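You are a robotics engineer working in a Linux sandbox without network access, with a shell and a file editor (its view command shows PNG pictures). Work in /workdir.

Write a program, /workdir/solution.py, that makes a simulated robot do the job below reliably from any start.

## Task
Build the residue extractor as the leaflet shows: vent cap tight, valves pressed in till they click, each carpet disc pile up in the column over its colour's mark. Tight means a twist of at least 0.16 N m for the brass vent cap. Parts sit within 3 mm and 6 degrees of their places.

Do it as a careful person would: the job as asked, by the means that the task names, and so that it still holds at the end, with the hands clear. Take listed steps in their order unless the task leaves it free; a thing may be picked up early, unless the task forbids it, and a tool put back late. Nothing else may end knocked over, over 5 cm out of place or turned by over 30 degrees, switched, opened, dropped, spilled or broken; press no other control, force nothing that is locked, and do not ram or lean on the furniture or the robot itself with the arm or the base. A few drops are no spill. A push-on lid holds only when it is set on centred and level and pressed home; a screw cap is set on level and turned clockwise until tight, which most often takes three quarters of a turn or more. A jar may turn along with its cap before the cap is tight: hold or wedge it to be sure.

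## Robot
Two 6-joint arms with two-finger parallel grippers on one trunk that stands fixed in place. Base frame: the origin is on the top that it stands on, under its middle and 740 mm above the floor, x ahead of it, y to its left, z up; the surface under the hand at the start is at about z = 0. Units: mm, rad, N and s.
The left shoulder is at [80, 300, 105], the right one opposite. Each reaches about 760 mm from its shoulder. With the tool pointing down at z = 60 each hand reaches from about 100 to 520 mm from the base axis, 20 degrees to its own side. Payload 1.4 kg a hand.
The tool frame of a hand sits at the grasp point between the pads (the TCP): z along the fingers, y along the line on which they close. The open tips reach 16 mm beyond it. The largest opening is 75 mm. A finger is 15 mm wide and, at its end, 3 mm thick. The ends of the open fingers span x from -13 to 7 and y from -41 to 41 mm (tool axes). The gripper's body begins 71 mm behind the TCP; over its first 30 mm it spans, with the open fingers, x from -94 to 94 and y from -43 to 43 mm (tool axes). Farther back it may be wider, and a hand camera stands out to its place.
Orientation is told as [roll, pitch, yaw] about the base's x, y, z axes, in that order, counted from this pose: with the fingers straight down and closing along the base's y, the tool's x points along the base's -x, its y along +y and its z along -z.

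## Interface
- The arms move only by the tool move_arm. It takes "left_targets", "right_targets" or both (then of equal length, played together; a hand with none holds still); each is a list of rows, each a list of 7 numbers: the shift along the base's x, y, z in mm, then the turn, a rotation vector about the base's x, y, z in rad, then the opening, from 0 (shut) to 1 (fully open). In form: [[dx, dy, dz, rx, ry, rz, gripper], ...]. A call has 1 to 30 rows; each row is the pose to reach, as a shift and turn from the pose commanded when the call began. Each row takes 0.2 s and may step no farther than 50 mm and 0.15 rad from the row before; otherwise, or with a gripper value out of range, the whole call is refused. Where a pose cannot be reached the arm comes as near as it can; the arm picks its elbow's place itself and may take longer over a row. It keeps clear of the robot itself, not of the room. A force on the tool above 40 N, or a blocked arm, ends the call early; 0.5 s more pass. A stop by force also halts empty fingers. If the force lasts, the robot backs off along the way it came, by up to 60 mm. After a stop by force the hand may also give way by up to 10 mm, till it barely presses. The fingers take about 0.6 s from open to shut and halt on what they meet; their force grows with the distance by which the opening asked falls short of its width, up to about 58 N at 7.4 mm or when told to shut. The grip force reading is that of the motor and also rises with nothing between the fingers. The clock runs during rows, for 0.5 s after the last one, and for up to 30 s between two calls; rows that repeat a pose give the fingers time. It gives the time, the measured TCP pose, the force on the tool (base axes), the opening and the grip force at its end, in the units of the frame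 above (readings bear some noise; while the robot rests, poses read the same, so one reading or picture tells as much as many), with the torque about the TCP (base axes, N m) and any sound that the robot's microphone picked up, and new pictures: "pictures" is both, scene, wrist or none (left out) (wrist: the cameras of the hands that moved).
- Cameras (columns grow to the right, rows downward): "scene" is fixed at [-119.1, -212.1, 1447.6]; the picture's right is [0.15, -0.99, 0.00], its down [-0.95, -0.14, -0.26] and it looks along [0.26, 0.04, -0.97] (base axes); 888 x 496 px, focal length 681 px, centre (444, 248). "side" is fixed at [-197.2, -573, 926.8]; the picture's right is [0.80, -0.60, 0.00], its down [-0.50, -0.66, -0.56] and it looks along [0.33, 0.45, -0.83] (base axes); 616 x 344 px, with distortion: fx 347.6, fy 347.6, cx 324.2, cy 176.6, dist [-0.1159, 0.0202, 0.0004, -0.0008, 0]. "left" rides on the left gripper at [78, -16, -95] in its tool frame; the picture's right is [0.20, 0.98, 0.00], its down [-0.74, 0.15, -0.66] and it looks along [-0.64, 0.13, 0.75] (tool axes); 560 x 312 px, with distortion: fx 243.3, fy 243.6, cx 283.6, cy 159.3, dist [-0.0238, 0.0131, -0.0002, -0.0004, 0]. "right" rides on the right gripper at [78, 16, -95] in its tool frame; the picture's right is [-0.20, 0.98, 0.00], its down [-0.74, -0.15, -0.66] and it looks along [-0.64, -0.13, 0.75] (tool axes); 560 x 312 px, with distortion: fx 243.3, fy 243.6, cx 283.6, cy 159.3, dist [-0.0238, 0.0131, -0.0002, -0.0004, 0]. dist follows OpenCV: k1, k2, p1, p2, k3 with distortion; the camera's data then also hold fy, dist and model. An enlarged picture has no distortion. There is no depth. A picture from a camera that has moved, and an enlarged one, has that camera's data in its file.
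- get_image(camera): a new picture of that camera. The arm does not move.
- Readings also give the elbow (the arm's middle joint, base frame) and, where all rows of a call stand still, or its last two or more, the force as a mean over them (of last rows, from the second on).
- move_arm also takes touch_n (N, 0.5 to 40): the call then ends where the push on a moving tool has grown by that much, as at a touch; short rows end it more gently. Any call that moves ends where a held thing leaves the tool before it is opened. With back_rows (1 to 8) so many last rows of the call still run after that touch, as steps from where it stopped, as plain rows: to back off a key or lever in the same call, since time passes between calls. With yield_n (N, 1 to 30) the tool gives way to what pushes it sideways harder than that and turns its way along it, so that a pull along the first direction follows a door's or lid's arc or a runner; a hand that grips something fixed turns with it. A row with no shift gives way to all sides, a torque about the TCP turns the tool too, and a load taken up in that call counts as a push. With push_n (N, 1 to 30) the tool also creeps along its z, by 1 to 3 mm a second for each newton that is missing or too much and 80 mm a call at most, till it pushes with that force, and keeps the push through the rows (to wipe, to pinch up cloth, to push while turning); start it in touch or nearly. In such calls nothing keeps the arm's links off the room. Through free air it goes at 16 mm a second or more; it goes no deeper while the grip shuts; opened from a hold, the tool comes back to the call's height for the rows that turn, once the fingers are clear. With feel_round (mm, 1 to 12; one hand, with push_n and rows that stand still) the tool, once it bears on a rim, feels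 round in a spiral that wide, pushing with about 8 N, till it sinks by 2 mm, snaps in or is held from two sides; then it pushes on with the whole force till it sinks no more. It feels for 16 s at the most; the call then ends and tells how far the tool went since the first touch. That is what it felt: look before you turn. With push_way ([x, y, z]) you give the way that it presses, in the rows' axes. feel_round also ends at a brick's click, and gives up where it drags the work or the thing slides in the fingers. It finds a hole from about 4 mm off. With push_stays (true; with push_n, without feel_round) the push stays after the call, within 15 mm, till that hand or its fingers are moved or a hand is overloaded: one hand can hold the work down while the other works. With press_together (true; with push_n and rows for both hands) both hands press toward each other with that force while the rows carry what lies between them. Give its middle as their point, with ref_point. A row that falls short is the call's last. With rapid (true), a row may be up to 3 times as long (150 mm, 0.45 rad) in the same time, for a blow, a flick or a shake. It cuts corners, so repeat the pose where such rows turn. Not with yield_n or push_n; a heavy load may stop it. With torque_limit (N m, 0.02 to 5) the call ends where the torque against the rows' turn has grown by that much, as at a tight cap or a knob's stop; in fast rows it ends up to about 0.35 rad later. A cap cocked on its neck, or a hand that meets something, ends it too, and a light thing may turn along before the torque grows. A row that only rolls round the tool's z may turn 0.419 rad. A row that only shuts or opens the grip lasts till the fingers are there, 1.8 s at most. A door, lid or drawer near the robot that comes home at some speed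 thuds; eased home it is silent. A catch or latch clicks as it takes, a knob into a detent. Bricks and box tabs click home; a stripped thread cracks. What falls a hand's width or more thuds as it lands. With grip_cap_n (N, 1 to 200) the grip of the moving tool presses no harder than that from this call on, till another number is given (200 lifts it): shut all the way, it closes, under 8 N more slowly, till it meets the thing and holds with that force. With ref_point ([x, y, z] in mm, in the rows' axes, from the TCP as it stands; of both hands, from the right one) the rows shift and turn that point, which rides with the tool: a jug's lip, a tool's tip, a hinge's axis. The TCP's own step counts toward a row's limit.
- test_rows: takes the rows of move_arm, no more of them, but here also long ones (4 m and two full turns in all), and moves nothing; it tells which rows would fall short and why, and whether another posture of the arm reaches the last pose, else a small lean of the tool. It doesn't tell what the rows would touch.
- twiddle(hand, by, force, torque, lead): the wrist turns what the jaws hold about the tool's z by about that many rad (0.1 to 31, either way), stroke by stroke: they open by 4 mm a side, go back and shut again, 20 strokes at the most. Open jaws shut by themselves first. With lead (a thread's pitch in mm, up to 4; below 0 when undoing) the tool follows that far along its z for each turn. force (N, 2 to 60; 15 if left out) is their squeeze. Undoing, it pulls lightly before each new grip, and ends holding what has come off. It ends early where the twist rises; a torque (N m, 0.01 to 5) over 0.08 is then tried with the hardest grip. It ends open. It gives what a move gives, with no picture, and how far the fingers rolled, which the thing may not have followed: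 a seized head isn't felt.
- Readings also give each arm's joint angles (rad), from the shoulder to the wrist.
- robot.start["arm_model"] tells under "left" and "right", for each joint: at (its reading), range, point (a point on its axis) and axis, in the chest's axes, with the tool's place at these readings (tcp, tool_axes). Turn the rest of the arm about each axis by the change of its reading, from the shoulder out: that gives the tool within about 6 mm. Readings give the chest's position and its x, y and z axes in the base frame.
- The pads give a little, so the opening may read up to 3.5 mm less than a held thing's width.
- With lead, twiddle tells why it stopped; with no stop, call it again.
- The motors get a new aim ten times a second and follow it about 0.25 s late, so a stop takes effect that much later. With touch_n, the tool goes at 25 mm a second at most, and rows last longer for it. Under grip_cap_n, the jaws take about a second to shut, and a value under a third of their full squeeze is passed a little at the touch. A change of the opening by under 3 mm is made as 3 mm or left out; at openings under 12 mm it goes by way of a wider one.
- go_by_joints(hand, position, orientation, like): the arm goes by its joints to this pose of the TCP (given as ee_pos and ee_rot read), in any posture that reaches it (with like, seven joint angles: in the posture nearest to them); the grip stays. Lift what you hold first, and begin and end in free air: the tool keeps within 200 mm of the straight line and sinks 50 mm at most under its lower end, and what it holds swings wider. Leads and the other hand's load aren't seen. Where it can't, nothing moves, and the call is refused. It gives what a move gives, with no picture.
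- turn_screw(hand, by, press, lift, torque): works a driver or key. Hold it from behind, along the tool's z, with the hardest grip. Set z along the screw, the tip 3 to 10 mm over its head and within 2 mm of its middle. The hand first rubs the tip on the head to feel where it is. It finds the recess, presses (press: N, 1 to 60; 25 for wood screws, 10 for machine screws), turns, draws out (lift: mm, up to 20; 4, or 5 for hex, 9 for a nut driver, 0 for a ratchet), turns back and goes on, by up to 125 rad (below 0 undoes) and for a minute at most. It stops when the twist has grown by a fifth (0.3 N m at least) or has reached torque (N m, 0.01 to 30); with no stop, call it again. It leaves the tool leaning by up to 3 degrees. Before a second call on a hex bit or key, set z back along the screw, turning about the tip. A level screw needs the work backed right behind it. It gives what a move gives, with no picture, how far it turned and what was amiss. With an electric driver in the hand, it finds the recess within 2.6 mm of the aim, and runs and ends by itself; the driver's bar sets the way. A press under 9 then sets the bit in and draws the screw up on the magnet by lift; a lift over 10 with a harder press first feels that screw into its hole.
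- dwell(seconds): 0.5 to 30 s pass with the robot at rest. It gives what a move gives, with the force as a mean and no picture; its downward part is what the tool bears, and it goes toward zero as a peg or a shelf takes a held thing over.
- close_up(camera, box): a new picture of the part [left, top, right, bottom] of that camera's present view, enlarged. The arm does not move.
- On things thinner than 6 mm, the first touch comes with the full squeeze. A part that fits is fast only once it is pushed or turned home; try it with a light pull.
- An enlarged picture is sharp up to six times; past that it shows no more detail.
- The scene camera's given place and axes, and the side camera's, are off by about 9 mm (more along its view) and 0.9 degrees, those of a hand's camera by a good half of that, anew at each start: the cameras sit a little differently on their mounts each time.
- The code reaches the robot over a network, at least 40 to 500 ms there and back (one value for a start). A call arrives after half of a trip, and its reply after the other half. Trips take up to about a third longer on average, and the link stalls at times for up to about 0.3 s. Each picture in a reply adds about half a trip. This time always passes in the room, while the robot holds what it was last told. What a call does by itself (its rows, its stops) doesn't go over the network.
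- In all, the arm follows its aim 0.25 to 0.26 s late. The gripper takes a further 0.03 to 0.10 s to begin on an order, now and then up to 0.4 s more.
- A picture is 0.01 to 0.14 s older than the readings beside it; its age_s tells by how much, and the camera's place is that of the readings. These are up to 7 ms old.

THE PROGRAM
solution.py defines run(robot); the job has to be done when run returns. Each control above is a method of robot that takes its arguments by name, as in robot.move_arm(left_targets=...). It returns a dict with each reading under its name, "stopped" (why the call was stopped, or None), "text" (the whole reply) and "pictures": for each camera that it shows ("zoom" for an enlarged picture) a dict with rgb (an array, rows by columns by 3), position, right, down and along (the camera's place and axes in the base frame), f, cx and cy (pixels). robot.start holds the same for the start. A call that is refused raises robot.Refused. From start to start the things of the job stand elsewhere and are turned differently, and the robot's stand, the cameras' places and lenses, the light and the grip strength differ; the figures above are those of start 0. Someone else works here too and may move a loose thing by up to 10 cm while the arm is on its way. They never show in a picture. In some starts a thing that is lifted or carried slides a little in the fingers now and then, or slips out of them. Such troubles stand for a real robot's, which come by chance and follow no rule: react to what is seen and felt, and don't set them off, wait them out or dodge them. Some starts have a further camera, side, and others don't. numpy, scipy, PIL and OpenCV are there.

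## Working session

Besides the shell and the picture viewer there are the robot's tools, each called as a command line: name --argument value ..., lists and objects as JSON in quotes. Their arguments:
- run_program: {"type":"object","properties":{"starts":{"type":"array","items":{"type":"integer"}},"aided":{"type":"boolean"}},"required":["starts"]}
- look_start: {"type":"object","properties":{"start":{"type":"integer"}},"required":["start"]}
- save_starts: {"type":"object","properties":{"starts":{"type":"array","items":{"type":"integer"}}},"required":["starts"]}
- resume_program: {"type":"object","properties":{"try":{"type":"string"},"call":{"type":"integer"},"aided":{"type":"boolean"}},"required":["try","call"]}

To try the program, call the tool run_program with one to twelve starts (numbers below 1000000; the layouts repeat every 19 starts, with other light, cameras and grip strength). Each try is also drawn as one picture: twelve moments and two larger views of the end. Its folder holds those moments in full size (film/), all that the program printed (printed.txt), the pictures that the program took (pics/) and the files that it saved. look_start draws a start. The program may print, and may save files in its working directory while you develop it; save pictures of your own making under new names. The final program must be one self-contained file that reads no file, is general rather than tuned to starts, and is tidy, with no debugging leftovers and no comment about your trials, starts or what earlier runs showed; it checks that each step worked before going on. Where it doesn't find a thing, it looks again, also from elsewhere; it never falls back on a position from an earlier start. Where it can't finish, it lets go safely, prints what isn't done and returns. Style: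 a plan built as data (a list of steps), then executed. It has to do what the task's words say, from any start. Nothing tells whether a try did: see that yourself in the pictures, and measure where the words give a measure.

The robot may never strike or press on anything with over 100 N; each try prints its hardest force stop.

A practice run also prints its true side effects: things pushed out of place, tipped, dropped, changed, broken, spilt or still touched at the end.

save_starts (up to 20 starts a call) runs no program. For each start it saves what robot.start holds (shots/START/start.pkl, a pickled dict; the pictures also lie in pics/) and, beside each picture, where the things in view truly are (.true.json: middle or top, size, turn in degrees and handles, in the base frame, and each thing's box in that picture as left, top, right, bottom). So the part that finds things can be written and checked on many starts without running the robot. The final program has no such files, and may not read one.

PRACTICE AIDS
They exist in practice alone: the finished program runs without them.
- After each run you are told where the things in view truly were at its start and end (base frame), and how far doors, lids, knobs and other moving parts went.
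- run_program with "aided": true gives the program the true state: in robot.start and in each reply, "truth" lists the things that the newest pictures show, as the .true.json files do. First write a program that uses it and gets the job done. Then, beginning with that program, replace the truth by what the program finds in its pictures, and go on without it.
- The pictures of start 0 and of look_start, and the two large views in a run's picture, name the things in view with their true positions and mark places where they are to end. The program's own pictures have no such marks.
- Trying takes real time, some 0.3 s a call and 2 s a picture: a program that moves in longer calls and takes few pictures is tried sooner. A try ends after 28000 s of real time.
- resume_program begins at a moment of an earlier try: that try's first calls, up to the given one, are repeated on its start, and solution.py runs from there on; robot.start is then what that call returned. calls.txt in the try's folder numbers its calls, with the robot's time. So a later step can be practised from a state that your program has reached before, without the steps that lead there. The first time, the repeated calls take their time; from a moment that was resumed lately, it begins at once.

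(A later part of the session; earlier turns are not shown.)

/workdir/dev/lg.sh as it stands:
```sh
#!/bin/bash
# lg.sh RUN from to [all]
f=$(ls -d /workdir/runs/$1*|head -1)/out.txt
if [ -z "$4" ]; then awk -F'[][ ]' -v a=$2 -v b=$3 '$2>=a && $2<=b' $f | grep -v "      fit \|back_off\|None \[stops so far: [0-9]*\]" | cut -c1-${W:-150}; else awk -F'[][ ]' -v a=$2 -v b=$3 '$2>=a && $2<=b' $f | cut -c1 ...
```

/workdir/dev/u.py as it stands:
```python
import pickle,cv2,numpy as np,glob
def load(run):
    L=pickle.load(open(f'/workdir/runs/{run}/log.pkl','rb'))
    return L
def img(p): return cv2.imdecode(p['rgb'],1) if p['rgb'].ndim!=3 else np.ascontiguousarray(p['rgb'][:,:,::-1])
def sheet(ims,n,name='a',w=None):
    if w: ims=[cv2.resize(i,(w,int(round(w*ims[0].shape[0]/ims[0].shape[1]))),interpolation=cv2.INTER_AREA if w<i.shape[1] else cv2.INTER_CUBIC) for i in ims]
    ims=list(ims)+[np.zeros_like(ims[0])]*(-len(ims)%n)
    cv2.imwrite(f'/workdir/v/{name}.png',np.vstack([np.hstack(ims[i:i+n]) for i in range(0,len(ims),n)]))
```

```bash
cd /workdir/dev; W=165 ./lg.sh 033_start313 560 610; cat d2.py | head -150
```

```text
[560 870s]     pushed [ -1.16   0.4  -10.41] heard: snap
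[560 870s]   enter left [left right] <Seat> -> True
[562 874s] ===== set valve 2 into its port cpu 99.18
[562 874s]   PICK left valve@[364,3,9] final lean 64 h 23 cost 0.21 1.58
[567 891s]   recheck left valve@[364,3,9]
[568 891s]   confirm left valve@[364,3,9] 0.48
[572 896s]     steer [-0.3 -0.5 -7.9] [0.3 0.4 0.2] -> [ 0.7 -0.7 -1. ] in 1
[575 898s]     steer [ 0.9 -0.4 -1. ] [-0.3 -0.2  0.3] -> [-0.  -0.  -0.6] in 2
[576 900s]     pinch 18.00 of 19 F 55.70
[577 901s]   insert left <Seat> <Stance>
[583 920s]   face right <(7, 3)> <function> [[-1.31  0.17  1.84  0.33 -0.9  -0.65] [-1.3   0.16  1.79  0.41 -0.9  -0.65] [-1.31  0.19  1.88  0.28 -0.9  -0.66]] -> Tr
[584 920s]       group 2 m 0.62 n 225 sur 3 [ 2.6  0.4  0.8 -0.4 -0.   0.4]
[585 920s]   watchers [left right] [-0.4 -0.7  0.6]
[587 920s]     placing valve aside 2.98 lean 0.92 depth -17.95 seen [lid valve]
[589 925s]     steer [ -2.2  -1.9 -14.9] [-1.3  0.1  0. ] -> [ 0.   0.  -0.7] in 2
[591 925s]     placing valve aside 0.48 lean 1.34 depth -1.59 seen [lid valve]
[594 931s]     dip 15.94 got 12.49 in 3
[596 931s]     placing valve aside 0.40 lean 1.21 depth 2.57 seen [lid valve]
[601 938s]   ! move_arm None [heard: snap]
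[603 940s]     pushed [-1.43 -0.06 -8.93] heard: snap
[603 940s]   enter left [left right] <Seat> -> True
[605 943s] ===== set valve 3 into its port cpu 102.16
[605 943s]   PICK left valve@[463,164,9] final lean 64 h 23 cost 0.59 1.64
from d1 import *
import d1
traced(S.Scout,'recheck','complete','doubt'); traced(S.Scout,'read_marks',result=True)
traced(S.Porter,'set_down','set_aside','back_off','write_off','recover')
traced(S.Fitter,'insert','clearing_trip'); traced(S.Fitter,'enter','verify',result=True)
def wrap(cls,name):
    def deco(g):
        fn=getattr(cls,name); setattr(cls,name,functools.wraps(fn)(lambda *a,**k:g(fn,*a,**k)))
    return deco
_st=S.Fitter.stroke
def stroke(h,p): r=_st(h,p); say('  stroke',len(p),r); return r
S.Fitter.stroke=staticmethod(stroke)
@wrap(S.Fitter,'watchers')
def _(fn,self,h,seat,st,sights): r=fn(self,h,seat,st,sights); say('  watchers',r,sights[-1]); return r
@wrap(S.Hand,'dip')
def _(fn,self,a): q=self.joints; n=d1.TAP.n; fn(self,a); say('    dip',a*1000,'got',(self.joints-q)[1]*1000,'in',d1.TAP.n-n)
@wrap(S.Cell,'miscounted')
def _(fn,self,v,t,m): r=fn(self,v,t,m); r and say('  MISCOUNTED',t); return r
def deg(v): return np.degrees(v).round(1)
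@wrap(S.Porter,'pick')
def _(fn,self,t):
    say('  PICK',t.hand,t.thing,'final' if t.final else 'to '+fmt(t.put.part),'lean',round(math.degrees(t.grip.lean)),'h',t.grip.point[2],'cost',t.take.cost,t.put.cost); return fn(self,t)
@wrap(S.Porter,'pinch')
def _(fn,self,h,t,g,sq):
    try: return fn(self,h,t,g,sq)
    finally: say('    pinch',h.opening,'of',g.width,'F',d1.TAP.last.get(h.name+'_finger_force'))
@wrap(S.Hand,'steer')
def _(fn,self,miss,scales,*a):
    e=miss()[1]; n=d1.TAP.n; r=fn(self,miss,scales,*a); f=miss()[1]; say('    steer',e[:3].round(1),deg(e[3:]),'->',f[:3].round(1),'in',d1.TAP.n-n); return r
@wrap(S.Fitter,'look_at')
def _(fn,self,names,seat,t,*a):
    r=fn(self,names,seat,t,*a); a_,l,d=self.placing(seat,t); say('    placing',t.kind,'aside',a_,'lean',math.degrees(l),'depth',d,'seen',[x.kind for x in r]); return r
@wrap(S.Fitter,'bear_down')
def _(fn,self,h,t):
    p=h.pose; r=fn(self,h,t); say('    pushed',(h.pose-p)[:3,3],self.cell.sounds); return r
@wrap(S.Job,'advance')
def _(fn,self):
    T=d1.TAP; os.makedirs('cp',exist_ok=True)
    if self.plan:
        pickle.dump(self,open(f'cp/{T.n:04d}.pkl','wb'))
        if 'cmp' not in T.__dict__: T.cmp=1; say('missing',self.scout.missing()); compare(self.cell,start_number())
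        say('=====',next((s.title for s in self.open_steps()),'END'),'cpu',time.process_time())
        if STOP(self): return False
    try:
        if not self.plan:
            if self.untidy: self.fitter.porter.recover(self.untidy-1); self.untidy=0
            self.scout.survey(); self.plan=make_plan(self.scout.read_marks()); return True
        return fn(self)
    except Trouble as e: say('  TROUBLE',str(e)); raise
STOP=lambda job:False
def go(robot,resume=None,finish=True):
    tap=Tap(robot)
    try:
        if resume: job=pickle.load(open(resume,'rb')); job.cell.robot=tap; tap.cmp=1
        else: job=Job(tap)
        try: job.work()
        finally:
            if finish: job.finish()
    except Exception: say(traceback.format_exc()); print(traceback.format_exc()[-300:])
    finally: tap.dump()
def trimmed(skip=(),tmax=1e9,tries=5):
    global STOP
    def stop(job):
        job.plan=[s for s in job.plan if s.seat.kind not in skip]
        for s in job.open_steps()[:1]:
            if job.tries.get(s,0)>=tries:
                say('  SKIPPING',s.title); print('SKIP',s.title); job.plan=[p for p in job.plan if not p.seat.rests_on(s.seat)]
        return d1.TAP.t>tmax
    STOP=stop
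```

```bash
cd /workdir/dev; W=165 ./lg.sh 033_start313 1173 1234;  echo ...; W=165 ./lg.sh 033_start313 1351 1460; ls ../runs/033_start313 ../runs/033_start313/film; cat ../runs/033_start313/printed.txt | tail -30
```

```text
[1173 1461s]     placing column aside 0.54 lean 1.02 depth 13.44 seen [valve lid column]
[1173 1461s]   verify <Seat> column@[291,-47,163] [right left] -> True
[1173 1461s] ===== put column 2 into its valve cpu 139.34
[1173 1461s]   PICK left column@[174,-42,33] final lean 32 h 60.50 cost 0.00 0.09
[1177 1473s]   recheck left column@[174,-42,33]
[1178 1473s]   confirm left column@[174,-42,33] 0.48
[1182 1477s]     steer [-1.3 -0.7 -0.5] [-0.5 -0.  -0.3] -> [-0.2 -0.  -0.3] in 1
[1183 1480s]     pinch 28.20 of 28.80 F 16.70
[1184 1481s]   insert left <Seat> <Stance>
[1188 1494s]   face right <(7, 3)> <function> [[-0.99  0.41  1.01  1.19  0.17  0.27] [-0.99  0.47  0.78  1.35  0.17  0.27] [-0.99  0.37  1.14  1.09  0.17  0.26]] -> 
[1189 1494s]       group 2 m 0.76 n 405 sur 4 [ 0.9 -3.9  5.2 -0.5 -0.4 -0.2]
[1190 1494s]   watchers [left right] [-0.45 -0.79  0.41]
[1192 1494s]     placing column aside 4.54 lean 1.27 depth -35.89 seen [lid column valve]
[1196 1502s]     steer [-2.   0.8 -5.8] [-0.8 -0.4  0. ] -> [0.  0.3 1.3] in 3
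[1198 1502s]     placing column aside 1.85 lean 2.64 depth -0.07 seen [lid column valve]
[1202 1507s]     steer [ 1.6 -0.1  2.9] [-2.1 -2.2  0. ] -> [ 0.2  0.3 -0.1] in 4
[1204 1507s]     placing column aside 1.80 lean 0.58 depth -2.81 seen [lid column valve]
[1211 1516s]     steer [-0.2 -1.5  0.2] [-0.9 -0.1  0. ] -> [-0.8  1.4 -3.2] in 7
[1213 1516s]     placing column aside 0.73 lean 0.28 depth -5.71 seen [lid column valve]
[1220 1524s]     steer [-0.8  0.8 -2.7] [-0.3  0.1 -0. ] -> [ 0.2  0.  -0.4] in 7
[1222 1524s]     placing column aside 1.11 lean 0.44 depth -2.77 seen [lid column valve]
[1223 1526s]     steer [ 0.2 -0.8  0.2] [-0.8 -0.2  0. ] -> [-0.2  0.2 -0.1] in 1
[1225 1526s]     placing column aside 0.51 lean 0.40 depth -3.12 seen [lid column valve]
[1227 1530s]     dip 18.88 got 16.95 in 2
[1229 1530s]     placing column aside 0.57 lean 1.33 depth 5.00 seen [lid column valve]
[1229 1530s]   enter left [left right] <Seat> -> True
[1234 1536s]       NOFIT left valve m 0.62/0.72 n 22 sur 2 2.9px [-0.3 -0.7  0.6 -0.  -0.1 -0.1]
[1234 1536s]     placing column aside 0.31 lean 1.09 depth 13.76 seen [lid column valve]
[1234 1536s]   verify <Seat> column@[292,-87,162] [left right] -> True
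[1234 1536s] ===== put column 3 into its valve cpu 143.23
[1234 1536s]   PICK left column@[420,274,33] final lean 40 h 60.50 cost 0.00 0.05
...
[1351 1709s]     placing disc aside 0.20 lean 0.33 depth 9.80 seen [column disc]
[1351 1709s]   verify <Seat> disc@[291,-47,193] [right left] -> True
[1351 1709s] ===== put the yellow disc into its column cpu 152.87
[1351 1709s]   PICK right disc@[332,-367,9] final lean 24 h 10 cost 0.51 1.83
[1357 1730s]   recheck right disc@[332,-367,9]
[1358 1730s]   confirm right disc@[332,-367,9] 0.48
[1363 1736s]     steer [-1.2 -0.3 -0.3] [-0.6 -1.4 -0.2] -> [ 0.1 -0.1 -0.1] in 2
[1364 1738s]     pinch 20.10 of 19.50 F 13.20
[1365 1740s]   insert right <Seat> <Stance>
[1371 1759s]   face left <(12, 3)> <function> [[ 0.72 -0.01  1.46  1.28 -0.05 -0.06] [ 0.72  0.    1.4   1.32 -0.04 -0.06] [ 0.72 -0.02  1.5   1.25 -0.05 -0.06]] -> 
[1373 1759s]   watchers [right left] [0.15 0.9  0.41]
[1375 1759s]       NOFIT left disc m 0.20/0.29 n 98 sur 2 3.6px [-1.1 -0.9  1.4  0.4 -0.8 -0. ]
[1375 1759s]     placing disc aside 2.82 lean 0.95 depth -13.97 seen [column disc]
[1380 1766s]     steer [ -3.6  -1.1 -11. ] [ 1.3 -0.8 -0. ] -> [0.1 0.1 0. ] in 4
[1382 1766s]       NOFIT left disc m 0.31/0.36 n 111 sur 5 4.3px [-0.4 -1.   3.5  2.2 -2.9 -0.2]
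[1382 1766s]     placing disc aside 2.35 lean 5.84 depth -1.99 seen [column disc]
[1389 1776s]     steer [0.3 1.4 1. ] [-4.2  3.1  0.1] -> [ 0.1  0.5 -0.3] in 7
[1391 1776s]       NOFIT left disc m 0.29/0.42 n 133 sur 2 4.3px [-0.1 -0.3  0.9  0.3 -0.6 -0. ]
[1391 1776s]     placing disc aside 0.96 lean 2.70 depth -2.75 seen [column disc]
[1392 1778s]     steer [-0.6  0.3  0.3] [-1.3  1.7  0. ] -> [-0.4 -0.1  0.3] in 1
[1394 1778s]       NOFIT left disc m 0.28/0.32 n 134 sur 3 4.3px [-0.2 -0.4  0.9  0.4 -0.5 -0. ]
[1394 1778s]     placing disc aside 0.52 lean 3.67 depth -2.68 seen [column disc]
[1395 1781s]     dip 24.41 got 28.50 in 1
[1397 1781s]     placing disc aside 1.83 lean 3.80 depth 6.68 seen [column disc]
[1397 1781s]   enter right [right left] <Seat> -> True
[1401 1785s]       NOFIT left disc m 0.39/0.46 n 47 sur 6 4.3px [ 0.5  0.4 -1.7  1.6 -1.8 -0.1]
[1401 1785s]     placing disc aside 0.10 lean 0.54 depth 5.84 seen [column disc]
[1401 1785s]   visit [291.9  -87.21 196.29] [[-77.21 -61.17  83.83] [ 45.49 289.36 131.24] [-74.25 -58.78 107.69]]
[1406 1800s]   face right <(5, 3)> <function> -> True
[1406 1800s]   inspect right
[1408 1800s]       NOFIT right valve m 0.57/0.83 n 116 sur 3 3.5px [-0.  -0.4  0.2  0.5 -0.1 -0. ]
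[1408 1800s]     placing disc aside 0.56 lean 0.84 depth 6.01 seen [column disc]
[1408 1800s]   visit [291.75 -87.82 196.16] [[ 45.49 289.36 131.24] [-74.25 -58.78 107.69] [-123.7    -1.94  233.14]]
[1410 1805s]   face right <(5, 3)> <function> -> True
[1410 1805s]   inspect right
[1412 1805s]     placing disc aside 0.58 lean 0.94 depth 5.12 seen [column disc valve]
[1412 1805s]   verify <Seat> disc@[292,-88,197] [right left] -> False
[1412 1805s]   TROUBLE the disc does not sit right
[1412 1805s] ===== put the yellow disc into its column cpu 158.75
[1412 1805s]   recover 0
[1416 1813s]   visit [291.75 -87.78 197.05] [[-74.25 -58.78 107.69] [-123.7    -1.94  233.14] [-206.83   -0.28  155.26]]
[1419 1823s]   face right <(5, 3)> <function> -> True
[1419 1823s]   inspect right
[1421 1823s]     placing disc aside 0.73 lean 1.27 depth 5.75 seen [column disc valve]
[1421 1823s]   visit [291.43 -87.85 196.44] [[-123.7    -1.94  233.14] [-206.83   -0.28  155.26] [ -25.97 -163.39  198.04]]
[1424 1832s]   face right <(5, 3)> <function> -> True
[1424 1832s]   inspect right
[1426 1832s]     placing disc aside 0.66 lean 1.56 depth 5.39 seen [column disc valve]
[1426 1832s]   verify <Seat> disc@[291,-88,197] -> False
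[1426 1832s]   PICK left disc@[291,-88,197] final lean 40 h 10 cost 1.23 2.26
[1431 1851s]       group 2 m 0.73 n 370 sur 1 [ 1.4  0.7  1.8 -0.1 -0.1  0.2]
[1432 1851s]       NOFIT left disc m 0.39/0.37 n 49 sur 4 4.6px [ 0.7  0.5 -1.8  2.  -3.1 -0. ]
[1434 1854s]       NOFIT left disc m 0.36/0.38 n 82 sur 2 8.2px [-0.1  0.5 -2.6  0.9  0.1 -0. ]
[1435 1854s]       NOFIT left disc m 0.31/0.34 n 29 sur 2 3.3px [ 0.   0.6 -2.6  0.6  0.2 -0. ]
[1438 1858s]     steer [0.4 0.8 7.3] [-0.7 -0.6 -0.3] -> [-0.4 -0.2 -0.8] in 3
[1439 1858s]       NOFIT left disc m 0.28/0.32 n 81 sur 3 8.1px [-0.1  0.6 -3.1  0.7  1.3 -0. ]
[1440 1858s]       NOFIT left disc m 0.28/0.33 n 28 sur 3 3.3px [-0.1  0.6 -3.   1.1  0.1 -0. ]
[1440 1858s]     steer [-0.4 -0.2 -0.8] [ 0.2  0.4 -0.1] -> [-0.4 -0.2 -0.8] in 0
[1441 1862s]     pinch 0.00 of 19.50 F 0.10
[1441 1862s]   TROUBLE the fingers did not close on the disc as they should
[1441 1862s] ===== put the yellow disc into its column cpu 166.17
[1441 1862s]   recover 0
[1447 1873s]   visit [291.38 -87.69 196.87] [[-206.83   -0.28  155.26] [ -25.97 -163.39  198.04] [-129.47 -107.47  197.45]]
[1449 1879s]   face right <(5, 3)> <function> -> True
[1449 1879s]   inspect right
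[1451 1879s]     placing disc aside 0.85 lean 0.86 depth 5.97 seen [column disc valve]
[1451 1879s]   visit [290.67 -90.12 193.92] [[ -25.97 -163.39  198.04] [-129.47 -107.47  197.45] [-116.72    3.65  229.55]]
[1453 1884s]   face right <(5, 3)> <function> -> True
[1453 1884s]   inspect right
[1455 1884s]     placing disc aside 0.72 lean 0.42 depth 8.51 seen [column disc valve]
[1455 1884s]   verify <Seat> disc@[292,-91,195] -> True
[1455 1884s] ===== put the red disc into its column cpu 167.09
../runs/033_start313:
calls.txt
cp
dbg
film
film.png
log.pkl
out.txt
pics
printed.txt
snap
solution.py

../runs/033_start313/film:
00_0s.png
01_60s.png
02_142s.png
03_226s.png
04_366s.png
05_565s.png
06_868s.png
07_1031s.png
08_1176s.png
09_1312s.png
10_1793s.png
11_2032s.png
Trouble: the valve would not go in
Trouble: the disc does not sit right
Trouble: the fingers did not close on the disc as they should
The extractor is built.
```

```bash
cd /workdir/dev; cat sh.py; python sh.py 4 033_start313 1396 1397 1400 1401 1408 1412 1421 1426 1432 1439 1451 1455; ls ../runs/033_start313/dbg | sed -n '/^139/,/^146/p' | tr '\n' ' '
```

```text
import sys,glob,cv2,os
from u import sheet
ims=[]
for a in sys.argv[2:]:
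    if 'start' in a: run=glob.glob('/workdir/runs/'+a+'*')[0]; continue
    n=int(a)
    while n>0 and not os.path.exists(f'{run}/dbg/{n:04d}.jpg'): n-=1
    im=cv2.resize(cv2.imread(f'{run}/dbg/{n:04d}.jpg'),(640,357)); cv2.putText(im,str(n),(590,350),0,.5,(0,0,255),1); ims.append(im)
sheet(ims,int(sys.argv[1]))
1390.jpg 1391.jpg 1393.jpg 1394.jpg 1396.jpg 1397.jpg 1400.jpg 1401.jpg 1407.jpg 1408.jpg 1411.jpg 1412.jpg 1420.jpg 1421.jpg 1425.jpg 1426.jpg 1431.jpg 1432.jpg 1434.jpg 1435.jpg 1439.jpg 1440.jpg 1450.jpg 1451.jpg 1454.jpg 1455.jpg 1521.jpg 1522.jpg 1523.jpg 1526.jpg 1535.jpg 1536.jpg 1537.jpg 1538.jpg 1547.jpg 1548.jpg 1550.jpg 1551.jpg 1553.jpg 1554.jpg 1557.jpg 1558.jpg 1564.jpg 1566.jpg 1579.jpg 1580.jpg 1581.jpg 1582.jpg 1586.jpg 1587.jpg 1590.jpg 1591.jpg 1596.jpg 1597.jpg 1600.jpg 1601.jpg 1603.jpg 1604.jpg 1607.jpg 1608.jpg 
```

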